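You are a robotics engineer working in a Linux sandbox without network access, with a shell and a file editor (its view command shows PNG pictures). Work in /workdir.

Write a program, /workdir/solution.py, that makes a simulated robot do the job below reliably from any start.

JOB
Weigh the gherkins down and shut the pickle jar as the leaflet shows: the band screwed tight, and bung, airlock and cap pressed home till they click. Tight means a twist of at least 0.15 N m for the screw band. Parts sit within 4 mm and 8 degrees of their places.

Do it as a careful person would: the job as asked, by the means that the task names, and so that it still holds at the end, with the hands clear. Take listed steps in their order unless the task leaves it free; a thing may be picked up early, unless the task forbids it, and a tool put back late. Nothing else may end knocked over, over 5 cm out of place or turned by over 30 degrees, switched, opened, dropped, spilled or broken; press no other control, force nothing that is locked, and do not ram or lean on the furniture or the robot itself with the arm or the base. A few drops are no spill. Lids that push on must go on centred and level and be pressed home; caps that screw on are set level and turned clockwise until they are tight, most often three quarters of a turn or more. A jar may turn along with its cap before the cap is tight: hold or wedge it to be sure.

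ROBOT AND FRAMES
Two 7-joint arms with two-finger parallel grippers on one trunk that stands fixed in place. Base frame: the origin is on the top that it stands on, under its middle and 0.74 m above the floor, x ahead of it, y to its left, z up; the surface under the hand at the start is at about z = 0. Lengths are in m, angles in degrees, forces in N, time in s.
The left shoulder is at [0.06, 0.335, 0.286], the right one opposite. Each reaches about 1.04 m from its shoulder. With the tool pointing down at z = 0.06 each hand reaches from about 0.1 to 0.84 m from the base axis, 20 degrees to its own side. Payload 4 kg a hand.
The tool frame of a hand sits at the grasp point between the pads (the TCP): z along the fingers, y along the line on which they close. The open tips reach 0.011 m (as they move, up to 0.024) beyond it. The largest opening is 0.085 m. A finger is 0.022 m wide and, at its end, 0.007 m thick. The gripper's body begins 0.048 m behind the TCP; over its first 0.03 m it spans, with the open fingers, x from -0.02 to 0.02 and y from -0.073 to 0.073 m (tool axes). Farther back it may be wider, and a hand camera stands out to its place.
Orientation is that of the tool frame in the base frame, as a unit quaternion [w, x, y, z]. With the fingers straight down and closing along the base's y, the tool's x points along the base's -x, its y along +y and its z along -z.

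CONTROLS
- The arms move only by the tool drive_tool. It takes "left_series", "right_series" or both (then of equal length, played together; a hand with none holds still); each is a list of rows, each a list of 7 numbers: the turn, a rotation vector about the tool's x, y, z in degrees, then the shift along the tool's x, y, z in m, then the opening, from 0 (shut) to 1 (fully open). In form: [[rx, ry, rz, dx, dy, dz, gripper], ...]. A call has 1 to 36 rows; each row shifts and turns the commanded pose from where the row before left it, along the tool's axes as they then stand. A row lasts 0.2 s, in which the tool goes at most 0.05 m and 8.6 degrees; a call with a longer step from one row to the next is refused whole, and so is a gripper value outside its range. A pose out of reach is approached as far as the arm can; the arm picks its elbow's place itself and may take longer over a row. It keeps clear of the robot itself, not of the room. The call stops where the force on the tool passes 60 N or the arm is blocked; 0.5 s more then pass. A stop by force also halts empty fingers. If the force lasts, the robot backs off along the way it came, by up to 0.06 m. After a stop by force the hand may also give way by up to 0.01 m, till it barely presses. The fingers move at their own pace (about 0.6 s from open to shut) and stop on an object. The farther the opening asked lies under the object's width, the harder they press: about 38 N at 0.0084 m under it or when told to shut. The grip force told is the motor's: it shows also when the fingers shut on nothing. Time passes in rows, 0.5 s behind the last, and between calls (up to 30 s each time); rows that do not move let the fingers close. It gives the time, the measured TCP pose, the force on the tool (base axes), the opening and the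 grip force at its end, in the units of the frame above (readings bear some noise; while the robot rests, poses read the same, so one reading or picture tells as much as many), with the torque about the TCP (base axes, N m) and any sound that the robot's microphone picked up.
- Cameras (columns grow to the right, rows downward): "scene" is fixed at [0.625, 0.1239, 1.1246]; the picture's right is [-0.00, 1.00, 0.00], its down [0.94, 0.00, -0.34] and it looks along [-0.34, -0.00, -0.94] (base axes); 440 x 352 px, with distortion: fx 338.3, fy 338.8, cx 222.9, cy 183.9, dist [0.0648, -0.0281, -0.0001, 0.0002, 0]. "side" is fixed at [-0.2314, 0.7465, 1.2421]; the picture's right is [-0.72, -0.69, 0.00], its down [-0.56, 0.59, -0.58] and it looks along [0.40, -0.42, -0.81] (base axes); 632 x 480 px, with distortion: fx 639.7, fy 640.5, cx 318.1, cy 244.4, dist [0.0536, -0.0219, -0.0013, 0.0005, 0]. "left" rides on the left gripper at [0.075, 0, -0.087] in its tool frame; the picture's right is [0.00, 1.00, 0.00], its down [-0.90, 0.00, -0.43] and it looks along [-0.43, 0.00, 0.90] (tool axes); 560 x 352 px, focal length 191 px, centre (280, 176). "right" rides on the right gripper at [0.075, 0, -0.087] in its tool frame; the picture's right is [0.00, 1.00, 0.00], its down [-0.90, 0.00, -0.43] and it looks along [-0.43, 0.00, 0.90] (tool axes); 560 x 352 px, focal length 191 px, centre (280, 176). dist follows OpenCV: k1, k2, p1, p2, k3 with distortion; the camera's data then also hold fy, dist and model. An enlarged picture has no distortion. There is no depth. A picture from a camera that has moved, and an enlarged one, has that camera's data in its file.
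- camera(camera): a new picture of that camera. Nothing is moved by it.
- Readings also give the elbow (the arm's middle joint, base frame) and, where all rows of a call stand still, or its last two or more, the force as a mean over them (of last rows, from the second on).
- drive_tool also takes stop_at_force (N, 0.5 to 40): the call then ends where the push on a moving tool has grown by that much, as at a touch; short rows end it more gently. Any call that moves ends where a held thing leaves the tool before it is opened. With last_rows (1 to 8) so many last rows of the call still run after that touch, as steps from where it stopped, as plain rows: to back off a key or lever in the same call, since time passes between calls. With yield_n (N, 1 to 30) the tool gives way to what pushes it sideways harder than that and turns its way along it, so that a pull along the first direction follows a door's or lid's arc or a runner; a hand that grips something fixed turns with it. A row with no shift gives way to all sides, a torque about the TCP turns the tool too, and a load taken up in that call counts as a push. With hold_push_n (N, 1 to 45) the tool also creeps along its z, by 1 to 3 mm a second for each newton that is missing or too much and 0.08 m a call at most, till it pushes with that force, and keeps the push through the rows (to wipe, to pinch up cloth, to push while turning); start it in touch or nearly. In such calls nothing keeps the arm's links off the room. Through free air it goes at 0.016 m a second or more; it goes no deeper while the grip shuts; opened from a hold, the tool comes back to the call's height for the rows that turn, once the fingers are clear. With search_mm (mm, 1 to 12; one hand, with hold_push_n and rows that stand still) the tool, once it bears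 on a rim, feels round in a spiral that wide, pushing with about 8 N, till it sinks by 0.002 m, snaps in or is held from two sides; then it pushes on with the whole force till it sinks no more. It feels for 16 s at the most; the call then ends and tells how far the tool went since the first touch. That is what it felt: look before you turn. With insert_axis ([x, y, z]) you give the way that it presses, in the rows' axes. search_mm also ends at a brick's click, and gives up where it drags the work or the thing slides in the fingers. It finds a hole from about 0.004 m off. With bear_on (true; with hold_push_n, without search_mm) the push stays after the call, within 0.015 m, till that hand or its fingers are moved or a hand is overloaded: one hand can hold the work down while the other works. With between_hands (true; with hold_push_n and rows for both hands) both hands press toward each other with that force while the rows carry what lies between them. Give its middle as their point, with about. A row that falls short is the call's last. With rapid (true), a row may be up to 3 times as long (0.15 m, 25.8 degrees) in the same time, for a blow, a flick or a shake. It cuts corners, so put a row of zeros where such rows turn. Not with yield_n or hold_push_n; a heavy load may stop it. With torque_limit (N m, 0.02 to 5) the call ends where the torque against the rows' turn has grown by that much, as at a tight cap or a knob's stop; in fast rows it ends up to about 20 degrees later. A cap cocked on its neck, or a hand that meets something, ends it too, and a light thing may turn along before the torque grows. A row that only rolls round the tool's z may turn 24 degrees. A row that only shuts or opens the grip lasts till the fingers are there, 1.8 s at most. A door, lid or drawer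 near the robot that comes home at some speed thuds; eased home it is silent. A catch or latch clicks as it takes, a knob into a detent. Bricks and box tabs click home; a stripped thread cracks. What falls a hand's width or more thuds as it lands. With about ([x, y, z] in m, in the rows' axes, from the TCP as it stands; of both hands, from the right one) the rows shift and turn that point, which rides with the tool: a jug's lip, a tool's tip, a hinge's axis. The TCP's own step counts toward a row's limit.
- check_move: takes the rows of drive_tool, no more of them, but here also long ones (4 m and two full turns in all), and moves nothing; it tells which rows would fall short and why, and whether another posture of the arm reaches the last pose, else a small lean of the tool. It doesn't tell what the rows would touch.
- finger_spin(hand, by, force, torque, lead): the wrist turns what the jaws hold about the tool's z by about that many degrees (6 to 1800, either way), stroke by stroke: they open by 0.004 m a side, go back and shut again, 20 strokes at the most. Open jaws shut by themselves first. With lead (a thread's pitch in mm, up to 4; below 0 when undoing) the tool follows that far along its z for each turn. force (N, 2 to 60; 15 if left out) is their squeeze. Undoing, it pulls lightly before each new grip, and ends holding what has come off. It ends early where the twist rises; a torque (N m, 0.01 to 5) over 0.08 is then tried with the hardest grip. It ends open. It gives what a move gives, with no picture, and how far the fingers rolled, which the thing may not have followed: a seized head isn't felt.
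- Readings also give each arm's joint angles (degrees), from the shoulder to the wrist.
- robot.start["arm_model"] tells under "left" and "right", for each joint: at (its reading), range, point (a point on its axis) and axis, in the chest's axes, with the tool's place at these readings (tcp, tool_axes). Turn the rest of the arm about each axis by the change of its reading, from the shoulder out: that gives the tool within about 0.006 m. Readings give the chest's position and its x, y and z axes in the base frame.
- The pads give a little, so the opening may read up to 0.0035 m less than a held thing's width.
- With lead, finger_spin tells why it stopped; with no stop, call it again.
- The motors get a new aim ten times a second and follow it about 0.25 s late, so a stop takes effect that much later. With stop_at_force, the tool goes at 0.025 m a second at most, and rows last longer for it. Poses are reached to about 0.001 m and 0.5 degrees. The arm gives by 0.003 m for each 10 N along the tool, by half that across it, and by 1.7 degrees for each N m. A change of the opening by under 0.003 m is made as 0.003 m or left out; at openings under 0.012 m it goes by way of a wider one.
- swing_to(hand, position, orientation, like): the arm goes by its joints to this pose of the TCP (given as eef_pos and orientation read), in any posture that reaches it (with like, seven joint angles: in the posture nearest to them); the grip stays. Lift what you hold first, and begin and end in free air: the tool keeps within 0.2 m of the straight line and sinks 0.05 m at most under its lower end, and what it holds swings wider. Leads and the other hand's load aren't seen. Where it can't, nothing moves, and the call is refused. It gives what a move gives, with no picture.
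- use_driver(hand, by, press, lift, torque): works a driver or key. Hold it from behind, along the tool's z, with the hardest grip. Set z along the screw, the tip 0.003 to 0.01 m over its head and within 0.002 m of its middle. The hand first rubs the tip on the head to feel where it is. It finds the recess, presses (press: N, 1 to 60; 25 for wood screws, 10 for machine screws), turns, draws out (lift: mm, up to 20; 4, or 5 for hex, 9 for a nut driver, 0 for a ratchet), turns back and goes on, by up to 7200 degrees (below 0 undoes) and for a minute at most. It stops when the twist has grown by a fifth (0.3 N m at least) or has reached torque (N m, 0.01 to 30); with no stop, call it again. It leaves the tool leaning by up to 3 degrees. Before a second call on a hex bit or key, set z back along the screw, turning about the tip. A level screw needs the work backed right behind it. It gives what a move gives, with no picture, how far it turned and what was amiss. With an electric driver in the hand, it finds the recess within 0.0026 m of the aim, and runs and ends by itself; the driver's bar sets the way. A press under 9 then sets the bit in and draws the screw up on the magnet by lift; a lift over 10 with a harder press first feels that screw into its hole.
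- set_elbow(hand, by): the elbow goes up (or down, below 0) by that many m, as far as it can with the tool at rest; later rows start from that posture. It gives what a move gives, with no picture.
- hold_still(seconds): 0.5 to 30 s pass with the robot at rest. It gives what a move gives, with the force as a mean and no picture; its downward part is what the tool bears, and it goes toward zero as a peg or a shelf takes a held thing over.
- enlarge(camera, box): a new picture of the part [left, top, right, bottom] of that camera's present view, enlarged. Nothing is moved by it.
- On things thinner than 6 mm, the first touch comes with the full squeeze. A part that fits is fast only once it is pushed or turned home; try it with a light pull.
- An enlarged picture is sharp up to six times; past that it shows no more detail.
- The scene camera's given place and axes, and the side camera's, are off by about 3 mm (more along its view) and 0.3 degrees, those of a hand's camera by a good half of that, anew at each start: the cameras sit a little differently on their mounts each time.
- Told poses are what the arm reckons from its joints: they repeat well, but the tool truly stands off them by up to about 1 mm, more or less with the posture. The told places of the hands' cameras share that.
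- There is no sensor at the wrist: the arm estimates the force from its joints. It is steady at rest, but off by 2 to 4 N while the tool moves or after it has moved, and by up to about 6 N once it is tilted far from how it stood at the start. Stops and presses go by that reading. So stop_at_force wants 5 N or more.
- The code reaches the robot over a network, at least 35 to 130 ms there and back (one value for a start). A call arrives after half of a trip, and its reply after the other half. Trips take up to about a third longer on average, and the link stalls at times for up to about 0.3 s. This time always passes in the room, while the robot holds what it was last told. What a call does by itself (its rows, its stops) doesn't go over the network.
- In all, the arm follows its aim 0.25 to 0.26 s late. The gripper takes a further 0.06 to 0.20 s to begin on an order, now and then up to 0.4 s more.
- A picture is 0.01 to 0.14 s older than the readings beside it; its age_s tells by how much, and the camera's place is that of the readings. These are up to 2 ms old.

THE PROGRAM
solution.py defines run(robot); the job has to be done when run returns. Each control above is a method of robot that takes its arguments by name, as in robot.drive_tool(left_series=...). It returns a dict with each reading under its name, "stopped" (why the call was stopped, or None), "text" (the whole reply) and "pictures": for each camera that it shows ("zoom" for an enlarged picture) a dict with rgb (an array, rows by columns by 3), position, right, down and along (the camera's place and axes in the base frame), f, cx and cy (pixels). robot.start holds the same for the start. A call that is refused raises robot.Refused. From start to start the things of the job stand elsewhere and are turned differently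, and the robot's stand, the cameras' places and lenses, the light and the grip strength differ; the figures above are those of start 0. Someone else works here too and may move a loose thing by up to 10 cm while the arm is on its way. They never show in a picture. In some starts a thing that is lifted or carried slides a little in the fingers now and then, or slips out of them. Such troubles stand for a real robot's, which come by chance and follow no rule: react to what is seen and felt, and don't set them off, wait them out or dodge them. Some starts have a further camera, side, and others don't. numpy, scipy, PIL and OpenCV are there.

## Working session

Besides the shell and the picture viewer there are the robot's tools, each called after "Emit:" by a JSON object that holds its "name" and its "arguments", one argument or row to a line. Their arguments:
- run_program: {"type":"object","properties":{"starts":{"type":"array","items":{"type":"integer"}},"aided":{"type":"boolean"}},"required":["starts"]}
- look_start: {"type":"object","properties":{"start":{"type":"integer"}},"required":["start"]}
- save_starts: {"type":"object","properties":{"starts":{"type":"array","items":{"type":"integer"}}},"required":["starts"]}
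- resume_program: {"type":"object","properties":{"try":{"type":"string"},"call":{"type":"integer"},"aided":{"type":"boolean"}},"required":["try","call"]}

Start 0 reads:
t: 0.0
left_eef_pos: [0.5022, 0.5418, 0.3053]
left_orientation: [0.0, 0.001, 1.0, 0.0]
left_wrist_force: [0.0, 0.0, 0.0]
left_wrist_torque: [0.0, 0.0, 0.0]
left_opening: 0.0851
left_gripper_force: 0.2
left_joint angles: [2.0, 29.7, 47.7, 75.2, -21.6, 84.2, -136.0]
left_elbow: [0.2729, 0.33, 0.6491]
right_eef_pos: [0.3759, 0.0254, 0.354]
right_orientation: [0.001, 0.0, 1.0, 0.0]
right_wrist_force: [0.0, 0.0, 0.0]
right_wrist_torque: [0.0, 0.0, 0.0]
right_opening: 0.0851
right_gripper_force: 0.1
right_joint angles: [49.2, 22.4, 1.5, 69.6, -0.5, 87.9, 132.2]
right_elbow: [0.1689, -0.2119, 0.6751]
chest position: [-0.0, 0.0001, 0.2857]
chest axes: [[1.0, -0.0004, 0.0], [0.0004, 1.0, 0.0], [0.0, 0.0, 1.0]]
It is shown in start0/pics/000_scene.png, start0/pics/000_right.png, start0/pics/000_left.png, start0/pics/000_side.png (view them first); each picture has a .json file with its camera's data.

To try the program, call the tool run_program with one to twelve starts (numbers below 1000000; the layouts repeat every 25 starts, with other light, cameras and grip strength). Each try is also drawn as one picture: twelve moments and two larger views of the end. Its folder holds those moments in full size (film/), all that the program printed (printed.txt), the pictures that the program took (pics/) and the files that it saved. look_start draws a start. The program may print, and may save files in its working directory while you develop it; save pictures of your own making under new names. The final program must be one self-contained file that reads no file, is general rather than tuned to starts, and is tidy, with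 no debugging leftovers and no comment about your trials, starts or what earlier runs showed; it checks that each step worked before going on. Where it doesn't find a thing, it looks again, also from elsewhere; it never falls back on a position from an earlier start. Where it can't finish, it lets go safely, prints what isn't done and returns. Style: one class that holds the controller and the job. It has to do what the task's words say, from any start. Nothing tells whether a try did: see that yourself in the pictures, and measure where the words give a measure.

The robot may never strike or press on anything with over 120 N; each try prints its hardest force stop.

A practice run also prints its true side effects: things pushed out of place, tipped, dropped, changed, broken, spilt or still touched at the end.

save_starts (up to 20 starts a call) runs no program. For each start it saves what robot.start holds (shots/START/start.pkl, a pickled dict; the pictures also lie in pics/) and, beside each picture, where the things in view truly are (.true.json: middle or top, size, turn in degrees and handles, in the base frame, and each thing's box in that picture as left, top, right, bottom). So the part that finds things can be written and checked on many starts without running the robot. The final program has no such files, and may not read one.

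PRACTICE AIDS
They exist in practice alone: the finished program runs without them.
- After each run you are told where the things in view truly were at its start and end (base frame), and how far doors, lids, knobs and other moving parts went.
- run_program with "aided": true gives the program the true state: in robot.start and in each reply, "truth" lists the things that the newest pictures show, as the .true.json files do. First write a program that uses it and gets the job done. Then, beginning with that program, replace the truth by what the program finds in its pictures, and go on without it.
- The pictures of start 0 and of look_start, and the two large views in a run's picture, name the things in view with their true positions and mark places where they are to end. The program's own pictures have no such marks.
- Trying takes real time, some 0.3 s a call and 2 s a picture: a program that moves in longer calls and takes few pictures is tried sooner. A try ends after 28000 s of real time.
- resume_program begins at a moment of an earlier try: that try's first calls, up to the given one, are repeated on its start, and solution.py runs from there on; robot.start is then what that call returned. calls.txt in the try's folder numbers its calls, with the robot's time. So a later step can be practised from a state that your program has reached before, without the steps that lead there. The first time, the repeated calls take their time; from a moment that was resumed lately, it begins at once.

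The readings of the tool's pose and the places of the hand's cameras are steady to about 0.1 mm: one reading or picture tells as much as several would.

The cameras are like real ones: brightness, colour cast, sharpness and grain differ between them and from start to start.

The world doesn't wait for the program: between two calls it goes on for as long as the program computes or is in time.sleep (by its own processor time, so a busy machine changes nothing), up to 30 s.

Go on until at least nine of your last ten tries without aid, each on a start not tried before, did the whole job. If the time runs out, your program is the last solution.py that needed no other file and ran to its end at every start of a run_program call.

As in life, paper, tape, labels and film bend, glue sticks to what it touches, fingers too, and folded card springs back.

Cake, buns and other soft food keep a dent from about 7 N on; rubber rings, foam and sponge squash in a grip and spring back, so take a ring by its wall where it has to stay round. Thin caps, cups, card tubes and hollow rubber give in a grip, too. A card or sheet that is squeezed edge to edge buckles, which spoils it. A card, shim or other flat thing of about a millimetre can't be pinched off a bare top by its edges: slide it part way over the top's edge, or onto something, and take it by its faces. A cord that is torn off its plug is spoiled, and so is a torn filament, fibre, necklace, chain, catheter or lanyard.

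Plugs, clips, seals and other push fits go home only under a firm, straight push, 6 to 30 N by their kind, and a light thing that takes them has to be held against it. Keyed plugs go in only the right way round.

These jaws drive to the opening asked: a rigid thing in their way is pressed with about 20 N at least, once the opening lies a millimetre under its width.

```bash
cd /workdir; ls -laR . | head -80; for f in start0/pics/*.json; do echo $f; cat $f; echo; done; nproc; python3 -V
```

```text
.:
total 16
drwxr-xr-x  4 agent agent 4096 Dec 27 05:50 .
drwxr-xr-x 22 root  root  4096 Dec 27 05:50 ..
drwxr-xr-x  2 agent agent 4096 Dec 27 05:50 pics
drwxr-xr-x  3 agent agent 4096 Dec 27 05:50 start0

./pics:
total 8
drwxr-xr-x 2 agent agent 4096 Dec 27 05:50 .
drwxr-xr-x 4 agent agent 4096 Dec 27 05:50 ..

./start0:
total 12
drwxr-xr-x 3 agent agent 4096 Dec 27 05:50 .
drwxr-xr-x 4 agent agent 4096 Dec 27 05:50 ..
drwxr-xr-x 2 agent agent 4096 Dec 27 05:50 pics

./start0/pics:
total 1328
drwxr-xr-x 2 agent agent   4096 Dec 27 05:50 .
drwxr-xr-x 3 agent agent   4096 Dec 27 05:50 ..
-rw-r--r-- 1 agent agent    195 Jan  1  1970 000_left.json
-rw-r--r-- 1 agent agent 262964 Jan  1  1970 000_left.png
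-rw-r--r-- 1 agent agent    192 Jan  1  1970 000_right.json
-rw-r--r-- 1 agent agent 301201 Jan  1  1970 000_right.png
-rw-r--r-- 1 agent agent    273 Jan  1  1970 000_scene.json
-rw-r--r-- 1 agent agent 249969 Jan  1  1970 000_scene.png
-rw-r--r-- 1 agent agent    277 Jan  1  1970 000_side.json
-rw-r--r-- 1 agent agent 511028 Jan  1  1970 000_side.png
start0/pics/000_left.json
{"position": [0.4275, 0.5419, 0.3931], "right": [-0.0004, 1.0, 0.0001], "down": [0.9025, 0.0003, 0.4306], "along": [0.4306, 0.0003, -0.9025], "f": 191.2, "cx": 280.0, "cy": 176.0, "age_s": 0.024}
start0/pics/000_right.json
{"position": [0.2993, 0.025, 0.4412], "right": [-0.0013, 1.0, 0.0005], "down": [0.9017, 0.001, 0.4323], "along": [0.4323, 0.001, -0.9017], "f": 191.2, "cx": 280.0, "cy": 176.0, "age_s": 0.027}
start0/pics/000_scene.json
{"position": [0.625, 0.1239, 1.1246], "right": [-0.0017, 1.0, 0.0], "down": [0.9388, 0.0016, -0.3444], "along": [-0.3444, -0.0006, -0.9388], "f": 338.3, "cx": 222.9, "cy": 183.9, "fy": 338.8, "dist": [0.0648, -0.0281, -0.0001, 0.0002, 0], "model": "radial", "age_s": 0.044}
start0/pics/000_side.json
{"position": [-0.2314, 0.7465, 1.2421], "right": [-0.7247, -0.689, 0.0], "down": [-0.5599, 0.589, -0.5828], "along": [0.4015, -0.4223, -0.8127], "f": 639.7, "cx": 318.1, "cy": 244.4, "fy": 640.5, "dist": [0.0536, -0.0219, -0.0013, 0.0005, 0], "model": "radial", "age_s": 0.094}
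2
Python 3.13.15
```

View /workdir/start0/pics/000_scene.png

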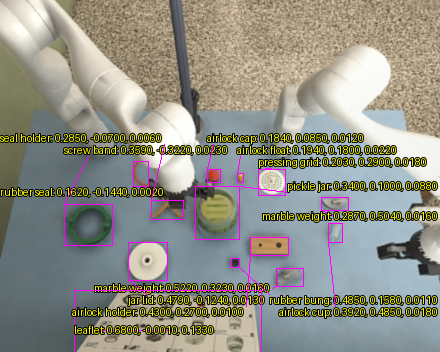

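View /workdir/start0/pics/000_right.png

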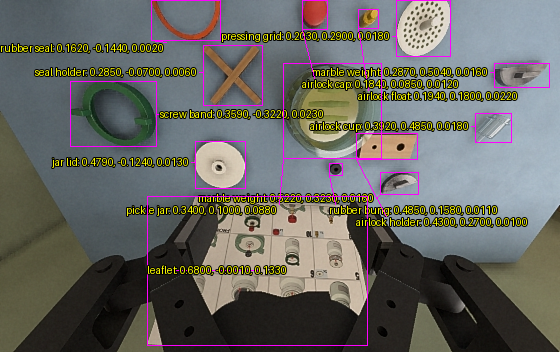

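View /workdir/start0/pics/000_left.png

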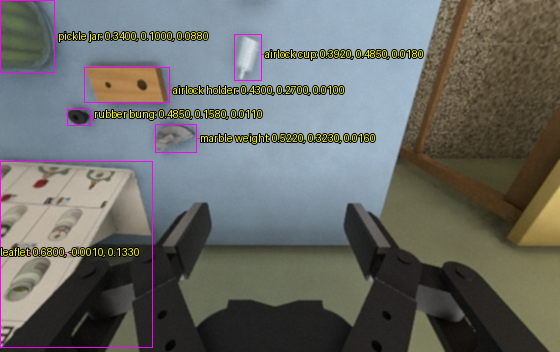

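View /workdir/start0/pics/000_side.png

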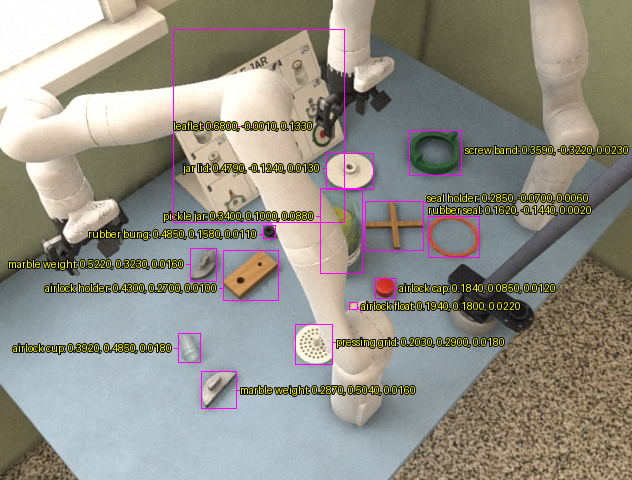

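Emit:
{"name": "save_starts", "arguments": {
  "starts": [0,1,2,3,4,5,6,7,8,9,10,11,12,13,14,15,16,17,18,19]
}}

```text
shots/0: start.pkl, pics/000_scene.true.json, pics/000_right.true.json, pics/000_left.true.json, pics/000_side.true.json
shots/1: start.pkl, pics/000_scene.true.json, pics/000_right.true.json, pics/000_left.true.json, pics/000_side.true.json
shots/2: start.pkl, pics/000_scene.true.json, pics/000_right.true.json, pics/000_left.true.json, pics/000_side.true.json
shots/3: start.pkl, pics/000_scene.true.json, pics/000_right.true.json, pics/000_left.true.json, pics/000_side.true.json
shots/4: start.pkl, pics/000_scene.true.json, pics/000_right.true.json, pics/000_left.true.json, pics/000_side.true.json
shots/5: start.pkl, pics/000_scene.true.json, pics/000_right.true.json, pics/000_left.true.json, pics/000_side.true.json
shots/6: start.pkl, pics/000_scene.true.json, pics/000_right.true.json, pics/000_left.true.json, pics/000_side.true.json
shots/7: start.pkl, pics/000_scene.true.json, pics/000_right.true.json, pics/000_left.true.json, pics/000_side.true.json
shots/8: start.pkl, pics/000_scene.true.json, pics/000_right.true.json, pics/000_left.true.json, pics/000_side.true.json
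shots/9: start.pkl, pics/000_scene.true.json, pics/000_right.true.json, pics/000_left.true.json, pics/000_side.true.json
shots/10: start.pkl, pics/000_scene.true.json, pics/000_right.true.json, pics/000_left.true.json, pics/000_side.true.json
shots/11: start.pkl, pics/000_scene.true.json, pics/000_right.true.json, pics/000_left.true.json, pics/000_side.true.json
shots/12: start.pkl, pics/000_scene.true.json, pics/000_right.true.json, pics/000_left.true.json, pics/000_side.true.json
shots/13: start.pkl, pics/000_scene.true.json, pics/000_right.true.json, pics/000_left.true.json, pics/000_side.true.json
shots/14: start.pkl, pics/000_scene.true.json, pics/000_right.true.json, pics/000_left.true.json, pics/000_side.true.json
shots/15: start.pkl, pics/000_scene.true.json, pics/000_right.true.json, pics/000_left.true.json, pics/000_side.true.json
shots/16: start.pkl, pics/000_scene.true.json, pics/000_right.true.json, pics/000_left.true.json, pics/000_side.true.json
shots/17: start.pkl, pics/000_scene.true.json, pics/000_right.true.json, pics/000_left.true.json, pics/000_side.true.json
shots/18: start.pkl, pics/000_scene.true.json, pics/000_right.true.json, pics/000_left.true.json, pics/000_side.true.json
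shots/19: start.pkl, pics/000_scene.true.json, pics/000_right.true.json, pics/000_left.true.json, pics/000_side.true.json
```

```bash
cd /workdir; ls -R shots | head -40; cat shots/0/pics/*scene.true.json; python3 -c "
import pickle
d=pickle.load(open('shots/0/start.pkl','rb'))
for k,v in d.items():
    if k=='pictures':
        for c,p in v.items(): print(c,{a:(b.shape if hasattr(b,'shape') else b) for a,b in p.items()})
    else: print(k,repr(v)[:3000])
"
```

```text
shots:
0
1
10
11
12
13
14
15
16
17
18
19
2
3
4
5
6
7
8
9

shots/0:
pics
start.pkl

shots/0/pics:
000_left.json
000_left.png
000_left.true.json
000_right.json
000_right.png
000_right.true.json
000_scene.json
000_scene.png
000_scene.true.json
000_side.json
000_side.png
000_side.true.json

{"time_s": 0.0, "things": [{"name": "pressing grid", "centre": [0.203, 0.29, 0.018], "size": [0.094, 0.094, 0.036], "yaw": 108.0, "tilt": 0, "foot_top_z": [0.0, 0.036], "box": [258, 169, 285, 195]}, {"name": "marble weight", "centre": [0.522, 0.323, 0.016], "size": [0.037, 0.089, 0.032], "yaw": -157.0, "tilt": 0, "foot_top_z": [0.0, 0.032], "box": [276, 268, 303, 286]}, {"name": "marble weight", "centre": [0.287, 0.504, 0.016], "size": [0.037, 0.089, 0.032], "yaw": 6.0, "tilt": 0, "foot_top_z": [0.0, 0.032], "box": [321, 197, 348, 210]}, {"name": "rubber seal", "centre": [0.162, -0.144, 0.002], "size": [0.122, 0.122, 0.004], "yaw": 178.0, "tilt": 0, "foot_top_z": [0.0, 0.005], "box": [133, 161, 148, 186]}, {"name": "jar lid", "centre": [0.479, -0.124, 0.013], "size": [0.122, 0.122, 0.025], "yaw": 178.0, "tilt": 0, "foot_top_z": [0.0, 0.025], "box": [128, 242, 167, 280]}, {"name": "airlock float", "centre": [0.194, 0.18, 0.022], "size": [0.021, 0.021, 0.044], "yaw": 2.0, "tilt": 0, "foot_top_z": [0.0, 0.044], "box": [237,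 173, 243, 182]}, {"name": "screw band", "centre": [0.359, -0.322, 0.023], "size": [0.148, 0.132, 0.046], "yaw": -98.0, "tilt": 0, "foot_top_z": [0.0, 0.046], "box": [64, 204, 112, 245]}, {"name": "rubber bung", "centre": [0.485, 0.158, 0.011], "size": [0.028, 0.028, 0.022], "yaw": -22.0, "tilt": 0, "foot_top_z": [0.0, 0.022], "box": [231, 258, 239, 267]}, {"name": "airlock cup", "centre": [0.392, 0.485, 0.018], "size": [0.041, 0.041, 0.062], "yaw": -101.0, "tilt": 84, "foot_top_z": [-0.012, 0.049], "box": [328, 223, 342, 242]}, {"name": "airlock cap", "centre": [0.184, 0.085, 0.012], "size": [0.042, 0.042, 0.023], "yaw": -88.0, "tilt": 0, "foot_top_z": [0.0, 0.023], "box": [207, 169, 220, 182]}, {"name": "pickle jar", "centre": [0.34, 0.1, 0.088], "size": [0.14, 0.14, 0.175], "yaw": -90.0, "tilt": 0, "foot_top_z": [0.0, 0.175], "box": [195, 186, 239, 239]}, {"name": "seal holder", "centre": [0.285, -0.07, 0.006], "size": [0.14, 0.14, 0.012], "yaw": -45.0, "tilt": 0, "foot_top_z": [0.0, 0.012], "box": [151, 200, 183, 219]}, {"name": "leaflet", "centre": [0.68, -0.001, 0.133], "size": [0.42, 0.193, 0.265], "yaw": -94.0, "tilt": 0, "foot_top_z": [0.0, 0.265], "box": [74, 290, 261, 369]}, {"name": "airlock holder", "centre": [0.43, 0.27, 0.01], "size": [0.12, 0.056, 0.02], "yaw": -90.0, "tilt": 0, "foot_top_z": [0.0, 0.02], "box": [250, 237, 288, 255]}]}stopped None
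text 't: 0.0\nleft_eef_pos: [0.5022, 0.5418, 0.3053]\nleft_orientation: [0.0, 0.001, 1.0, 0.0]\nleft_wrist_force: [0.0, 0.0, 0.0]\nleft_wrist_torque: [0.0, 0.0, 0.0]\nleft_opening: 0.0851\nleft_gripper_force: 0.2\nleft_joint angles: [2.0, 29.7, 47.7, 75.2, -21.6, 84.2, -136.0]\nleft_elbow: [0.2729, 0.33, 0.6491]\nright_eef_pos: [0.3759, 0.0254, 0.354]\nright_orientation: [0.001, 0.0, 1.0, 0.0]\nright_wrist_force: [0.0, 0.0, 0.0]\nright_wrist_torque: [0.0, 0.0, 0.0]\nright_opening: 0.0851\nright_gripper_force: 0.1\nright_joint angles: [49.2, 22.4, 1.5, 69.6, -0.5, 87.9, 132.2]\nright_elbow: [0.1689, -0.2119, 0.6751]\nchest position: [-0.0, 0.0001, 0.2857]\nchest axes: [[1.0, -0.0004, 0.0], [0.0004, 1.0, 0.0], [0.0, 0.0, 1.0]]'
t 0.0
left_eef_pos [0.5022, 0.5418, 0.3053]
left_orientation [0.0, 0.001, 1.0, 0.0]
left_wrist_force [0.0, 0.0, 0.0]
left_wrist_torque [0.0, 0.0, 0.0]
left_opening 0.0851
left_gripper_force 0.2
left_joint angles [2.0, 29.7, 47.7, 75.2, -21.6, 84.2, -136.0]
left_elbow [0.2729, 0.33, 0.6491]
right_eef_pos [0.3759, 0.0254, 0.354]
right_orientation [0.001, 0.0, 1.0, 0.0]
right_wrist_force [0.0, 0.0, 0.0]
right_wrist_torque [0.0, 0.0, 0.0]
right_opening 0.0851
right_gripper_force 0.1
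right_joint angles [49.2, 22.4, 1.5, 69.6, -0.5, 87.9, 132.2]
right_elbow [0.1689, -0.2119, 0.6751]
chest position [-0.0, 0.0001, 0.2857]
chest axes [[1.0, -0.0004, 0.0], [0.0004, 1.0, 0.0], [0.0, 0.0, 1.0]]
scene {'position': (3,), 'right': (3,), 'down': (3,), 'along': (3,), 'f': 338.3, 'cx': 222.9, 'cy': 183.9, 'fy': 338.8, 'dist': (5,), 'model': 'radial', 'age_s': 0.044, 'rgb': (352, 440, 3)}
right {'position': (3,), 'right': (3,), 'down': (3,), 'along': (3,), 'f': 191.2, 'cx': 280.0, 'cy': 176.0, 'age_s': 0.027, 'rgb': (352, 560, 3)}
left {'position': (3,), 'right': (3,), 'down': (3,), 'along': (3,), 'f': 191.2, 'cx': 280.0, 'cy': 176.0, 'age_s': 0.024, 'rgb': (352, 560, 3)}
side {'position': (3,), 'right': (3,), 'down': (3,), 'along': (3,), 'f': 639.7, 'cx': 318.1, 'cy': 244.4, 'fy': 640.5, 'dist': (5,), 'model': 'radial', 'age_s': 0.094, 'rgb': (480, 632, 3)}
arm_model {'left': {'at': [2.03, 29.72, 47.67, 75.21, -21.58, 84.24, -136.04], 'range': [[-175.0, 175.0], [-126.0, 126.0], [-175.0, 175.0], [2.0, 145.0], [-175.0, 175.0], [-117.0, 117.0], [-175.0, 175.0]], 'point': [[0.06, 0.33, -0.1283], [0.0602, 0.3354, 0.0], [0.1646, 0.3381, 0.1827], [0.2728, 0.3299, 0.3631], [0.4261, 0.4693, 0.3397], [0.5022, 0.5423, 0.3291], [0.5022, 0.5421, 0.1616]], 'axis': [[0.0, 0.0, -1.0], [0.0353, 0.9994, 0.0], [0.4954, -0.0175, 0.8685], [-0.6179, 0.6956, 0.3665], [0.7168, 0.6899, -0.101], [-0.6934, 0.7205, 0.0006], [-0.0008, 0.0, -1.0]], 'slides': [False, False, False, False, False, False, False], 'tcp': [0.5021, 0.5421, 0.0196], 'tool_axes': [[-1.0, 0.0011, 0.0008], [0.0011, 1.0, 0.0], [-0.0008, 0.0, -1.0]]}, 'right': {'at': [49.16, 22.44, 1.48, 69.6, -0.54, 87.9, 132.21], 'range': [[-175.0, 175.0], [-126.0, 126.0], [-175.0, 175.0], [2.0, 145.0], [-175.0, 175.0], [-117.0, 117.0],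 [-175.0, 175.0]], 'point': [[0.06, -0.33, -0.1283], [0.0641, -0.3335, 0.0], [0.1214, -0.2769, 0.1945], [0.1692, -0.2119, 0.3889], [0.3045, -0.0534, 0.3814], [0.3755, 0.0251, 0.3776], [0.3756, 0.0253, 0.2102]], 'axis': [[0.0, 0.0, 1.0], [-0.7565, 0.654, 0.0], [-0.2497, -0.2888, -0.9243], [-0.7406, 0.6718, -0.0099], [-0.6717, -0.74, 0.0355], [-0.7405, 0.6721, -0.0004], [-0.001, -0.0005, 1.0]], 'slides': [False, False, False, False, False, False, False], 'tcp': [0.3757, 0.0254, 0.0681], 'tool_axes': [[-1.0, 0.0004, -0.001], [0.0004, 1.0, 0.0005], [0.001, 0.0005, -1.0]]}}
```

```bash
cd /workdir; mkdir -p tmp; cat > tmp/mont.py <<'E'
import sys, numpy as np
from PIL import Image
def mont(files,cols,out,scale=1):
    ims=[Image.open(f).convert('RGB') for f in files]
    w=max(i.width for i in ims);h=max(i.height for i in ims)
    w=int(w*scale);h=int(h*scale)
    rows=(len(ims)+cols-1)//cols
    M=Image.new('RGB',(w*cols,h*rows))
    for k,i in enumerate(ims):
        M.paste(i.resize((int(i.width*scale),int(i.height*scale)),Image.LANCZOS),((k%cols)*w,(k//cols)*h))
    M.save(out)
if __name__=='__main__':
    mont(sys.argv[4:],int(sys.argv[1]),sys.argv[3],float(sys.argv[2]))
E
python3 tmp/mont.py 4 1 tmp/m1.png shots/{0..11}/pics/000_scene.png
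python3 tmp/mont.py 4 1 tmp/m2.png shots/{12..19}/pics/000_scene.png
python3 - <<'E'
import json,glob,pickle
for s in range(20):
    T={}
    for f in glob.glob(f'shots/{s}/pics/*.true.json'):
        for t in json.load(open(f))['things']:
            T[(t['name'],tuple(t['centre']))]=t
    d=pickle.load(open(f'shots/{s}/start.pkl','rb'))
    print('==',s,d['left_eef_pos'],d['right_eef_pos'],d['chest position'],d['pictures']['scene']['position'],list(d['pictures']))
    for k in sorted(T): 
        t=T[k];print('   ',t['name'],t['centre'],t['size'],t['yaw'],t['tilt'])
E
```

```text
== 0 [0.5022, 0.5418, 0.3053] [0.3759, 0.0254, 0.354] [-0.0, 0.0001, 0.2857] [0.625  0.1239 1.1246] ['scene', 'right', 'left', 'side']
    airlock cap [0.184, 0.085, 0.012] [0.042, 0.042, 0.023] -88.0 0
    airlock cup [0.392, 0.485, 0.018] [0.041, 0.041, 0.062] -101.0 84
    airlock float [0.194, 0.18, 0.022] [0.021, 0.021, 0.044] 2.0 0
    airlock holder [0.43, 0.27, 0.01] [0.12, 0.056, 0.02] -90.0 0
    jar lid [0.479, -0.124, 0.013] [0.122, 0.122, 0.025] 178.0 0
    leaflet [0.68, -0.001, 0.133] [0.42, 0.193, 0.265] -94.0 0
    marble weight [0.287, 0.504, 0.016] [0.037, 0.089, 0.032] 6.0 0
    marble weight [0.522, 0.323, 0.016] [0.037, 0.089, 0.032] -157.0 0
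    pickle jar [0.34, 0.1, 0.088] [0.14, 0.14, 0.175] -90.0 0
    pressing grid [0.203, 0.29, 0.018] [0.094, 0.094, 0.036] 108.0 0
    rubber bung [0.485, 0.158, 0.011] [0.028, 0.028, 0.022] -22.0 0
    rubber seal [0.162, -0.144, 0.002] [0.122, 0.122, 0.004] 178.0 0
    screw band [0.359, -0.322, 0.023] [0.148, 0.132, 0.046] -98.0 0
    seal holder [0.285, -0.07, 0.006] [0.14, 0.14, 0.012] -45.0 0
== 1 [0.385, 0.2518, 0.3072] [0.3594, -0.1107, 0.3582] [-0.0, 0.0, 0.2858] [ 0.3259 -0.0705  1.2318] ['scene', 'right', 'left', 'side']
    airlock cap [0.309, 0.267, 0.012] [0.042, 0.042, 0.023] -12.0 0
    airlock cup [0.194, 0.069, 0.018] [0.041, 0.041, 0.062] 154.0 84
    airlock float [0.457, 0.359, 0.022] [0.021, 0.021, 0.044] -6.0 0
    airlock holder [0.43, 0.17, 0.01] [0.12, 0.056, 0.02] -90.0 0
    jar lid [0.487, -0.096, 0.013] [0.122, 0.122, 0.025] -89.0 0
    leaflet [0.683, -0.024, 0.133] [0.42, 0.193, 0.265] -87.0 0
    marble weight [0.189, 0.209, 0.016] [0.037, 0.089, 0.032] 34.0 0
    marble weight [0.524, 0.259, 0.016] [0.037, 0.089, 0.032] 73.0 0
    pickle jar [0.34, 0.0, 0.088] [0.14, 0.14, 0.175] -90.0 0
    pressing grid [0.312, 0.506, 0.018] [0.094, 0.094, 0.036] -46.0 0
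    rubber bung [0.507, 0.099, 0.011] [0.028, 0.028, 0.022] 124.0 0
    rubber seal [0.224, -0.184, 0.009] [0.122, 0.122, 0.004] 79.0 7
    screw band [0.454, -0.404, 0.023] [0.148, 0.132, 0.046] -33.0 0
    seal holder [0.27, -0.162, 0.006] [0.14, 0.14, 0.012] -69.0 0
== 2 [0.3639, 0.0943, 0.3414] [0.3949, -0.2351, 0.3916] [0.0001, 0.0, 0.2858] [0.1104 0.0482 1.1276] ['scene', 'right', 'left', 'side']
    airlock cap [0.355, 0.149, 0.012] [0.042, 0.042, 0.023] -34.0 0
    airlock cup [0.475, 0.027, 0.018] [0.041, 0.041, 0.062] 50.0 84
    airlock float [0.172, 0.271, 0.022] [0.021, 0.021, 0.044] -111.0 0
    airlock holder [0.43, 0.12, 0.01] [0.12, 0.056, 0.02] -90.0 0
    jar lid [0.455, -0.195, 0.013] [0.122, 0.122, 0.025] -90.0 0
    leaflet [0.658, 0.052, 0.133] [0.42, 0.193, 0.265] -92.0 0
    marble weight [0.302, 0.393, 0.016] [0.037, 0.089, 0.032] -105.0 0
    marble weight [0.362, 0.254, 0.016] [0.037, 0.089, 0.032] 168.0 0
    pickle jar [0.34, -0.05, 0.088] [0.14, 0.14, 0.175] -90.0 0
    pressing grid [0.227, 0.095, 0.018] [0.094, 0.094, 0.036] 90.0 0
    rubber bung [0.235, 0.212, 0.011] [0.028, 0.028, 0.022] 69.0 0
    rubber seal [0.214, -0.279, 0.009] [0.122, 0.122, 0.004] 77.0 6
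    screw band [0.582, -0.351, 0.023] [0.148, 0.132, 0.046] -170.0 0
    seal holder [0.283, -0.237, 0.006] [0.14, 0.14, 0.012] -69.0 0
== 3 [0.4711, 0.2712, 0.3064] [0.4422, -0.1271, 0.3321] [0.0001, -0.0001, 0.2859] [ 0.6378 -0.2896  1.1289] ['scene', 'right', 'left', 'side']
    airlock cap [0.128, -0.115, 0.012] [0.042, 0.042, 0.023] -64.0 0
    airlock cup [0.491, -0.137, 0.018] [0.041, 0.041, 0.062] -32.0 84
    airlock float [0.215, -0.022, 0.022] [0.021, 0.021, 0.044] 169.0 0
    airlock holder [0.33, 0.13, 0.01] [0.12, 0.056, 0.02] 0.0 0
    jar lid [0.688, 0.178, 0.013] [0.122, 0.122, 0.025] 3.0 0
    leaflet [0.541, 0.392, 0.133] [0.42, 0.193, 0.265] -4.0 0
    marble weight [0.237, 0.264, 0.016] [0.037, 0.089, 0.032] -57.0 0
    marble weight [0.508, 0.204, 0.016] [0.037, 0.089, 0.032] 80.0 0
    pickle jar [0.5, 0.04, 0.088] [0.14, 0.14, 0.175] 0.0 0
    pressing grid [0.279, -0.133, 0.018] [0.094, 0.094, 0.036] 32.0 0
    rubber bung [0.123, 0.015, 0.011] [0.028, 0.028, 0.022] -56.0 0
    rubber seal [0.828, 0.007, 0.002] [0.122, 0.122, 0.004] 34.0 0
    screw band [0.875, 0.228, 0.023] [0.148, 0.132, 0.046] -61.0 0
    seal holder [0.67, -0.015, 0.006] [0.14, 0.14, 0.012] 45.0 0
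== 4 [0.4216, 0.1841, 0.305] [0.419, -0.189, 0.3777] [-0.0001, 0.0001, 0.2859] [ 0.7329 -0.2866  1.1893] ['scene', 'right', 'left', 'side']
    airlock cap [0.172, 0.079, 0.012] [0.042, 0.042, 0.023] 60.0 0
    airlock cup [0.031, 0.109, 0.018] [0.041, 0.041, 0.062] -155.0 84
    airlock float [0.281, -0.006, 0.022] [0.021, 0.021, 0.044] 168.0 0
    airlock holder [0.33, 0.13, 0.01] [0.12, 0.056, 0.02] 0.0 0
    jar lid [0.66, 0.162, 0.013] [0.122, 0.122, 0.025] 4.0 0
    leaflet [0.612, 0.389, 0.133] [0.42, 0.193, 0.265] 1.0 0
    marble weight [0.175, 0.267, 0.016] [0.037, 0.089, 0.032] 136.0 0
    marble weight [0.357, -0.035, 0.016] [0.037, 0.089, 0.032] -24.0 0
    pickle jar [0.5, 0.04, 0.088] [0.14, 0.14, 0.175] 0.0 0
    pressing grid [0.311, -0.166, 0.018] [0.094, 0.094, 0.036] -132.0 0
    rubber bung [0.36, 0.313, 0.011] [0.028, 0.028, 0.022] 106.0 0
    rubber seal [0.684, -0.014, 0.014] [0.122, 0.122, 0.004] 160.0 0
    screw band [0.944, 0.049, 0.023] [0.148, 0.132, 0.046] -66.0 0
    seal holder [0.67, -0.015, 0.006] [0.14, 0.14, 0.012] 45.0 0
== 5 [0.3325, 0.1759, 0.3997] [0.3644, -0.0943, 0.4037] [-0.0, 0.0002, 0.2859] [0.5341 0.1244 1.5254] ['scene', 'right', 'left', 'side']
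    airlock cap [0.301, 0.303, 0.012] [0.042, 0.042, 0.023] -51.0 0
    airlock cup [0.496, 0.263, 0.018] [0.041, 0.041, 0.062] -53.0 84
    airlock float [0.187, -0.078, 0.022] [0.021, 0.021, 0.044] -69.0 0
    airlock holder [0.38, 0.12, 0.01] [0.12, 0.056, 0.02] -90.0 0
    jar lid [0.405, -0.195, 0.013] [0.122, 0.122, 0.025] -90.0 0
    leaflet [0.614, -0.024, 0.133] [0.42, 0.193, 0.265] -95.0 0
    marble weight [0.338, 0.403, 0.016] [0.037, 0.089, 0.032] -173.0 0
    marble weight [0.494, 0.386, 0.016] [0.037, 0.089, 0.032] -6.0 0
    pickle jar [0.29, -0.05, 0.088] [0.14, 0.14, 0.175] -90.0 0
    pressing grid [0.223, 0.13, 0.018] [0.094, 0.094, 0.036] 48.0 0
    rubber bung [0.144, 0.314, 0.011] [0.028, 0.028, 0.022] -76.0 0
    rubber seal [0.24, -0.406, 0.002] [0.122, 0.122, 0.004] -155.0 0
    screw band [0.443, -0.365, 0.023] [0.148, 0.132, 0.046] -95.0 0
    seal holder [0.235, -0.22, 0.006] [0.14, 0.14, 0.012] -45.0 0
== 6 [0.4139, 0.2003, 0.3221] [0.3588, -0.1098, 0.3527] [0.0, 0.0, 0.2858] [ 0.7233 -0.4113  1.0853] ['scene', 'right', 'left', 'side']
    airlock cap [0.429, -0.145, 0.012] [0.042, 0.042, 0.023] -103.0 0
    airlock cup [0.279, -0.018, 0.018] [0.041, 0.041, 0.062] 132.0 84
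    airlock float [0.198, -0.222, 0.022] [0.021, 0.021, 0.044] -32.0 0
    airlock holder [0.33, 0.13, 0.01] [0.12, 0.056, 0.02] 0.0 0
    jar lid [0.67, 0.19, 0.013] [0.122, 0.122, 0.025] 160.0 0
    leaflet [0.444, 0.394, 0.133] [0.42, 0.193, 0.265] 1.0 0
    marble weight [0.167, 0.002, 0.016] [0.037, 0.089, 0.032] -100.0 0
    marble weight [0.214, 0.146, 0.016] [0.037, 0.089, 0.032] -18.0 0
    pickle jar [0.5, 0.04, 0.088] [0.14, 0.14, 0.175] 0.0 0
    pressing grid [0.299, -0.199, 0.018] [0.094, 0.094, 0.036] -163.0 0
    rubber bung [0.33, 0.237, 0.011] [0.028, 0.028, 0.022] 91.0 0
    rubber seal [0.78, -0.129, 0.002] [0.122, 0.122, 0.004] 132.0 0
    screw band [0.884, 0.219, 0.023] [0.148, 0.132, 0.046] -177.0 0
== 7 [0.3893, 0.2441, 0.3657] [0.3571, -0.1174, 0.3738] [-0.0, 0.0001, 0.2859] [-0.0424  0.0071  1.1666] ['scene', 'right', 'left', 'side']
    airlock cap [0.436, 0.399, 0.012] [0.042, 0.042, 0.023] -45.0 0
    airlock cup [0.493, 0.159, 0.018] [0.041, 0.041, 0.062] -72.0 84
    airlock float [0.164, 0.338, 0.022] [0.021, 0.021, 0.044] 15.0 0
    airlock holder [0.43, 0.27, 0.01] [0.12, 0.056, 0.02] -90.0 0
    jar lid [0.495, -0.013, 0.013] [0.122, 0.122, 0.025] -96.0 0
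    marble weight [0.351, 0.368, 0.016] [0.037, 0.089, 0.032] 173.0 0
    marble weight [0.598, 0.342, 0.016] [0.037, 0.089, 0.032] 130.0 0
    pickle jar [0.34, 0.1, 0.088] [0.14, 0.14, 0.175] -90.0 0
    pressing grid [0.151, 0.161, 0.018] [0.094, 0.094, 0.036] -142.0 0
    rubber bung [0.461, 0.09, 0.011] [0.028, 0.028, 0.022] 73.0 0
    rubber seal [0.298, -0.217, 0.002] [0.122, 0.122, 0.004] 56.0 0
    screw band [0.503, -0.323, 0.023] [0.148, 0.132, 0.046] -78.0 0
    seal holder [0.285, -0.07, 0.006] [0.14, 0.14, 0.012] -45.0 0
== 8 [0.4283, 0.1666, 0.3248] [0.3413, -0.1587, 0.401] [0.0001, 0.0002, 0.2858] [0.0035 0.0917 1.1411] ['scene', 'right', 'left', 'side']
    airlock cap [0.455, 0.297, 0.012] [0.042, 0.042, 0.023] -96.0 0
    airlock cup [0.216, 0.059, 0.018] [0.041, 0.041, 0.062] 141.0 84
    airlock float [0.156, 0.083, 0.022] [0.021, 0.021, 0.044] -39.0 0
    airlock holder [0.43, 0.17, 0.01] [0.12, 0.056, 0.02] -90.0 0
    jar lid [0.489, -0.088, 0.013] [0.122, 0.122, 0.025] -175.0 0
    leaflet [0.674, -0.032, 0.133] [0.42, 0.193, 0.265] -88.0 0
    marble weight [0.339, 0.326, 0.016] [0.037, 0.089, 0.032] -121.0 0
    marble weight [0.4, 0.45, 0.016] [0.037, 0.089, 0.032] -8.0 0
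    pickle jar [0.34, 0.0, 0.088] [0.14, 0.14, 0.175] -90.0 0
    pressing grid [0.32, 0.167, 0.018] [0.094, 0.094, 0.036] 115.0 0
    rubber bung [0.222, -0.02, 0.011] [0.028, 0.028, 0.022] 136.0 0
    rubber seal [0.181, -0.189, 0.009] [0.122, 0.122, 0.004] -18.0 6
    screw band [0.428, -0.397, 0.023] [0.148, 0.132, 0.046] 145.0 0
    seal holder [0.263, -0.182, 0.006] [0.14, 0.14, 0.012] -53.0 0
== 9 [0.3146, 0.2056, 0.3987] [0.3725, -0.0517, 0.3432] [0.0002, 0.0002, 0.2857] [ 0.5034 -0.2124  1.1974] ['scene', 'right', 'left', 'side']
    airlock cap [0.081, -0.08, 0.012] [0.042, 0.042, 0.023] -116.0 0
    airlock cup [0.16, 0.309, 0.018] [0.041, 0.041, 0.062] -93.0 84
    airlock float [0.063, 0.107, 0.022] [0.021, 0.021, 0.044] 85.0 0
    airlock holder [0.33, 0.13, 0.01] [0.12, 0.056, 0.02] 0.0 0
    jar lid [0.661, 0.166, 0.013] [0.122, 0.122, 0.025] 2.0 0
    leaflet [0.494, 0.381, 0.133] [0.42, 0.193, 0.265] 2.0 0
    marble weight [0.144, 0.087, 0.016] [0.037, 0.089, 0.032] -8.0 0
    marble weight [0.289, 0.206, 0.016] [0.037, 0.089, 0.032] 110.0 0
    pickle jar [0.5, 0.04, 0.088] [0.14, 0.14, 0.175] 0.0 0
    pressing grid [0.296, -0.185, 0.018] [0.094, 0.094, 0.036] -120.0 0
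    rubber bung [0.426, 0.195, 0.011] [0.028, 0.028, 0.022] -65.0 0
    rubber seal [0.729, -0.158, 0.002] [0.122, 0.122, 0.004] 126.0 0
    screw band [0.841, 0.243, 0.023] [0.148, 0.132, 0.046] -72.0 0
== 10 [0.4465, 0.1109, 0.3241] [0.4632, -0.2852, 0.3406] [0.0001, 0.0, 0.286] [ 0.009  -0.2547  1.1491] ['scene', 'right', 'left', 'side']
    airlock cap [0.473, 0.033, 0.012] [0.042, 0.042, 0.023] -152.0 0
    airlock cup [0.447, -0.059, 0.018] [0.041, 0.041, 0.062] -150.0 84
    airlock float [0.532, 0.205, 0.022] [0.021, 0.021, 0.044] 47.0 0
    airlock holder [0.38, 0.12, 0.01] [0.12, 0.056, 0.02] -90.0 0
    jar lid [0.468, -0.178, 0.013] [0.122, 0.122, 0.025] -92.0 0
    leaflet [0.654, -0.149, 0.133] [0.42, 0.193, 0.265] -87.0 0
    marble weight [0.419, 0.385, 0.016] [0.037, 0.089, 0.032] 99.0 0
    marble weight [0.448, 0.194, 0.016] [0.037, 0.089, 0.032] 5.0 0
    pickle jar [0.29, -0.05, 0.088] [0.14, 0.14, 0.175] -90.0 0
    pressing grid [0.065, 0.107, 0.018] [0.094, 0.094, 0.036] -88.0 0
    rubber bung [0.149, 0.324, 0.011] [0.028, 0.028, 0.022] 69.0 0
    rubber seal [0.053, -0.183, 0.002] [0.122, 0.122, 0.004] -173.0 0
    screw band [0.456, -0.369, 0.023] [0.148, 0.132, 0.046] -1.0 0
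    seal holder [0.235, -0.22, 0.006] [0.14, 0.14, 0.012] -45.0 0
== 11 [0.334, 0.1739, 0.3698] [0.3504, -0.1379, 0.4023] [0.0001, -0.0001, 0.2857] [ 0.6454 -0.0868  1.1329] ['scene', 'right', 'left', 'side']
    airlock cap [0.208, 0.126, 0.012] [0.042, 0.042, 0.023] 68.0 0
    airlock cup [0.349, 0.147, 0.018] [0.041, 0.041, 0.062] 68.0 84
    airlock float [0.277, 0.238, 0.022] [0.021, 0.021, 0.044] 43.0 0
    airlock holder [0.43, 0.17, 0.01] [0.12, 0.056, 0.02] -90.0 0
    jar lid [0.5, -0.113, 0.013] [0.122, 0.122, 0.025] -104.0 0
    marble weight [0.35, 0.337, 0.016] [0.037, 0.089, 0.032] 8.0 0
    marble weight [0.526, 0.187, 0.016] [0.037, 0.089, 0.032] 27.0 0
    pickle jar [0.34, 0.0, 0.088] [0.14, 0.14, 0.175] -90.0 0
    pressing grid [0.519, 0.035, 0.018] [0.094, 0.094, 0.036] 5.0 0
    rubber bung [0.485, 0.383, 0.011] [0.028, 0.028, 0.022] 116.0 0
    rubber seal [0.244, -0.217, 0.012] [0.122, 0.122, 0.004] 103.0 9
    screw band [0.434, -0.41, 0.023] [0.148, 0.132, 0.046] -114.0 0
    seal holder [0.254, -0.193, 0.006] [0.14, 0.14, 0.012] -52.0 0
== 12 [0.5424, 0.0328, 0.3508] [0.3681, -0.276, 0.3989] [-0.0, -0.0002, 0.2858] [-0.0793 -0.1571  1.1773] ['scene', 'right', 'left', 'side']
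    airlock cap [0.529, 0.103, 0.012] [0.042, 0.042, 0.023] -146.0 0
    airlock cup [0.513, -0.105, 0.018] [0.041, 0.041, 0.062] 78.0 84
    airlock float [0.497, -0.046, 0.022] [0.021, 0.021, 0.044] -92.0 0
    airlock holder [0.43, 0.07, 0.01] [0.12, 0.056, 0.02] -90.0 0
    jar lid [0.49, -0.272, 0.013] [0.122, 0.122, 0.025] -95.0 0
    leaflet [0.674, -0.098, 0.133] [0.42, 0.193, 0.265] -90.0 0
    marble weight [0.467, 0.195, 0.016] [0.037, 0.089, 0.032] 115.0 0
    marble weight [0.599, 0.272, 0.016] [0.037, 0.089, 0.032] 32.0 0
    pickle jar [0.34, -0.1, 0.088] [0.14, 0.14, 0.175] -90.0 0
    pressing grid [0.155, -0.009, 0.018] [0.094, 0.094, 0.036] 81.0 0
    rubber bung [0.338, 0.174, 0.011] [0.028, 0.028, 0.022] -104.0 0
    rubber seal [0.245, -0.384, 0.009] [0.122, 0.122, 0.004] 171.0 6
    screw band [0.567, -0.438, 0.023] [0.148, 0.132, 0.046] 11.0 0
    seal holder [0.284, -0.314, 0.006] [0.14, 0.14, 0.012] -36.0 0
== 13 [0.4129, 0.2016, 0.3518] [0.361, -0.106, 0.3676] [-0.0, -0.0, 0.2858] [-0.0859 -0.1685  1.1153] ['scene', 'right', 'left', 'side']
    airlock cap [0.141, 0.125, 0.012] [0.042, 0.042, 0.023] -52.0 0
    airlock cup [0.435, 0.048, 0.018] [0.041, 0.041, 0.062] 97.0 84
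    airlock float [0.192, 0.508, 0.022] [0.021, 0.021, 0.044] -5.0 0
    airlock holder [0.38, 0.22, 0.01] [0.12, 0.056, 0.02] -90.0 0
    jar lid [0.41, -0.11, 0.013] [0.122, 0.122, 0.025] -88.0 0
    leaflet [0.606, 0.138, 0.133] [0.42, 0.193, 0.265] -95.0 0
    marble weight [0.202, 0.392, 0.016] [0.037, 0.089, 0.032] -68.0 0
    marble weight [0.384, 0.468, 0.016] [0.037, 0.089, 0.032] 175.0 0
    pickle jar [0.29, 0.05, 0.088] [0.14, 0.14, 0.175] -90.0 0
    pressing grid [0.228, 0.242, 0.018] [0.094, 0.094, 0.036] -106.0 0
    rubber bung [0.133, 0.215, 0.011] [0.028, 0.028, 0.022] 126.0 0
    rubber seal [0.148, -0.16, 0.009] [0.122, 0.122, 0.004] 117.0 7
    screw band [0.323, -0.355, 0.023] [0.148, 0.132, 0.046] -174.0 0
    seal holder [0.205, -0.144, 0.006] [0.14, 0.14, 0.012] -43.0 0
== 14 [0.4116, 0.2051, 0.3262] [0.4398, -0.1341, 0.3024] [-0.0, -0.0001, 0.2858] [-0.0485  0.117   1.1267] ['scene', 'right', 'left', 'side']
    airlock cap [0.49, 0.429, 0.012] [0.042, 0.042, 0.023] 165.0 0
    airlock cup [0.178, 0.367, 0.018] [0.041, 0.041, 0.062] -112.0 84
    airlock float [0.485, -0.038, 0.022] [0.021, 0.021, 0.044] 68.0 0
    airlock holder [0.43, 0.22, 0.01] [0.12, 0.056, 0.02] -90.0 0
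    jar lid [0.473, -0.137, 0.013] [0.122, 0.122, 0.025] -91.0 0
    leaflet [0.675, 0.04, 0.133] [0.42, 0.193, 0.265] -92.0 0
    marble weight [0.498, 0.096, 0.016] [0.037, 0.089, 0.032] -29.0 0
    marble weight [0.622, 0.338, 0.016] [0.037, 0.089, 0.032] 88.0 0
    pickle jar [0.34, 0.05, 0.088] [0.14, 0.14, 0.175] -90.0 0
    pressing grid [0.152, 0.177, 0.018] [0.094, 0.094, 0.036] 117.0 0
    rubber bung [0.267, 0.253, 0.011] [0.028, 0.028, 0.022] 47.0 0
    rubber seal [0.209, -0.191, 0.009] [0.122, 0.122, 0.004] -105.0 6
    screw band [0.595, -0.316, 0.023] [0.148, 0.132, 0.046] 156.0 0
    seal holder [0.279, -0.133, 0.006] [0.14, 0.14, 0.012] -40.0 0
== 15 [0.3317, 0.1792, 0.3856] [0.4319, -0.1582, 0.3639] [-0.0001, 0.0001, 0.2858] [-0.0944 -0.1859  1.0989] ['scene', 'right', 'left', 'side']
    airlock cap [0.229, 0.269, 0.012] [0.042, 0.042, 0.023] 160.0 0
    airlock cup [0.516, 0.16, 0.018] [0.041, 0.041, 0.062] 156.0 84
    airlock float [0.367, 0.431, 0.022] [0.021, 0.021, 0.044] 167.0 0
    airlock holder [0.43, 0.17, 0.01] [0.12, 0.056, 0.02] -90.0 0
    jar lid [0.505, 0.001, 0.013] [0.122, 0.122, 0.025] 110.0 0
    leaflet [0.711, 0.029, 0.133] [0.42, 0.193, 0.265] -90.0 0
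    marble weight [0.157, 0.19, 0.016] [0.037, 0.089, 0.032] 88.0 0
    marble weight [0.474, 0.325, 0.016] [0.037, 0.089, 0.032] 134.0 0
    pickle jar [0.34, 0.0, 0.088] [0.14, 0.14, 0.175] -90.0 0
    pressing grid [0.295, 0.169, 0.018] [0.094, 0.094, 0.036] -174.0 0
    rubber bung [0.38, 0.132, 0.011] [0.028, 0.028, 0.022] 1.0 0
    rubber seal [0.1, -0.127, 0.009] [0.122, 0.122, 0.004] -3.0 6
    screw band [0.405, -0.409, 0.023] [0.148, 0.132, 0.046] -69.0 0
== 16 [0.5424, 0.0333, 0.3521] [0.405, -0.3629, 0.3112] [0.0001, -0.0001, 0.2858] [ 0.0958 -0.0928  1.1842] ['scene', 'right', 'left', 'side']
    airlock cap [0.098, 0.222, 0.012] [0.042, 0.042, 0.023] -131.0 0
    airlock cup [0.277, 0.128, 0.018] [0.041, 0.041, 0.062] -168.0 84
    airlock float [0.45, -0.011, 0.022] [0.021, 0.021, 0.044] 5.0 0
    airlock holder [0.38, 0.07, 0.01] [0.12, 0.056, 0.02] -90.0 0
    jar lid [0.455, -0.266, 0.013] [0.122, 0.122, 0.025] -107.0 0
    leaflet [0.664, -0.05, 0.133] [0.42, 0.193, 0.265] -90.0 0
    marble weight [0.454, 0.072, 0.016] [0.037, 0.089, 0.032] -175.0 0
    marble weight [0.475, 0.222, 0.016] [0.037, 0.089, 0.032] 116.0 0
    pickle jar [0.29, -0.1, 0.088] [0.14, 0.14, 0.175] -90.0 0
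    pressing grid [0.134, 0.087, 0.018] [0.094, 0.094, 0.036] 76.0 0
    rubber bung [0.28, 0.335, 0.011] [0.028, 0.028, 0.022] 30.0 0
    rubber seal [0.233, -0.312, 0.01] [0.122, 0.122, 0.004] -66.0 8
    screw band [0.412, -0.523, 0.023] [0.148, 0.132, 0.046] -124.0 0
    seal holder [0.241, -0.276, 0.006] [0.14, 0.14, 0.012] -11.0 0
== 17 [0.3928, 0.2391, 0.3461] [0.3658, -0.0866, 0.3827] [0.0, -0.0001, 0.286] [ 0.5351 -0.0853  1.1725] ['scene', 'right', 'left', 'side']
    airlock cap [0.348, 0.264, 0.012] [0.042, 0.042, 0.023] -32.0 0
    airlock cup [0.527, 0.171, 0.018] [0.041, 0.041, 0.062] -10.0 84
    airlock float [0.471, 0.008, 0.022] [0.021, 0.021, 0.044] 46.0 0
    airlock holder [0.43, 0.17, 0.01] [0.12, 0.056, 0.02] -90.0 0
    jar lid [0.493, -0.166, 0.013] [0.122, 0.122, 0.025] -70.0 0
    marble weight [0.458, 0.485, 0.016] [0.037, 0.089, 0.032] -6.0 0
    marble weight [0.543, 0.297, 0.016] [0.037, 0.089, 0.032] 154.0 0
    pickle jar [0.34, 0.0, 0.088] [0.14, 0.14, 0.175] -90.0 0
    pressing grid [0.215, 0.253, 0.018] [0.094, 0.094, 0.036] -18.0 0
    rubber bung [0.211, 0.384, 0.011] [0.028, 0.028, 0.022] -67.0 0
    rubber seal [0.264, -0.307, 0.002] [0.122, 0.122, 0.004] 17.0 0
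    screw band [0.502, -0.373, 0.023] [0.148, 0.132, 0.046] 178.0 0
    seal holder [0.285, -0.17, 0.006] [0.14, 0.14, 0.012] -45.0 0
== 18 [0.3297, 0.1815, 0.398] [0.3583, -0.1133, 0.3601] [0.0, -0.0002, 0.2858] [ 0.5672 -0.0106  1.1758] ['scene', 'right', 'left', 'side']
    airlock cap [0.407, 0.473, 0.012] [0.042, 0.042, 0.023] -21.0 0
    airlock cup [0.408, 0.292, 0.018] [0.041, 0.041, 0.062] -61.0 84
    airlock float [0.304, 0.188, 0.022] [0.021, 0.021, 0.044] -164.0 0
    airlock holder [0.43, 0.17, 0.01] [0.12, 0.056, 0.02] -90.0 0
    jar lid [0.512, -0.085, 0.013] [0.122, 0.122, 0.025] 113.0 0
    marble weight [0.226, 0.409, 0.016] [0.037, 0.089, 0.032] -13.0 0
    marble weight [0.55, 0.327, 0.016] [0.037, 0.089, 0.032] -103.0 0
    pickle jar [0.34, 0.0, 0.088] [0.14, 0.14, 0.175] -90.0 0
    pressing grid [0.172, 0.111, 0.018] [0.094, 0.094, 0.036] 130.0 0
    rubber bung [0.137, 0.261, 0.011] [0.028, 0.028, 0.022] 178.0 0
    rubber seal [0.228, -0.285, 0.002] [0.122, 0.122, 0.004] 64.0 0
    screw band [0.468, -0.425, 0.023] [0.148, 0.132, 0.046] 95.0 0
    seal holder [0.285, -0.17, 0.006] [0.14, 0.14, 0.012] -45.0 0
== 19 [0.3942, 0.4877, 0.3721] [0.4606, 0.011, 0.3591] [0.0001, 0.0, 0.2858] [-8.0000e-04 -1.1910e-01  1.1119e+00] ['scene', 'right', 'left', 'side']
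    airlock cap [0.222, 0.556, 0.012] [0.042, 0.042, 0.023] 23.0 0
    airlock cup [0.193, 0.459, 0.018] [0.041, 0.041, 0.062] 112.0 84
    airlock float [0.478, 0.096, 0.022] [0.021, 0.021, 0.044] -144.0 0
    airlock holder [0.38, 0.27, 0.01] [0.12, 0.056, 0.02] -90.0 0
    jar lid [0.417, -0.067, 0.013] [0.122, 0.122, 0.025] -91.0 0
    leaflet [0.635, 0.04, 0.133] [0.42, 0.193, 0.265] -95.0 0
    marble weight [0.309, 0.425, 0.016] [0.037, 0.089, 0.032] 79.0 0
    marble weight [0.432, 0.147, 0.016] [0.037, 0.089, 0.032] 94.0 0
    pickle jar [0.29, 0.1, 0.088] [0.14, 0.14, 0.175] -90.0 0
    pressing grid [0.283, 0.308, 0.018] [0.094, 0.094, 0.036] -175.0 0
    rubber bung [0.272, 0.224, 0.011] [0.028, 0.028, 0.022] -7.0 0
    rubber seal [0.22, -0.204, 0.002] [0.122, 0.122, 0.004] -96.0 0
    screw band [0.454, -0.296, 0.023] [0.148, 0.132, 0.046] 29.0 0
    seal holder [0.235, -0.07, 0.006] [0.14, 0.14, 0.012] -45.0 0
```

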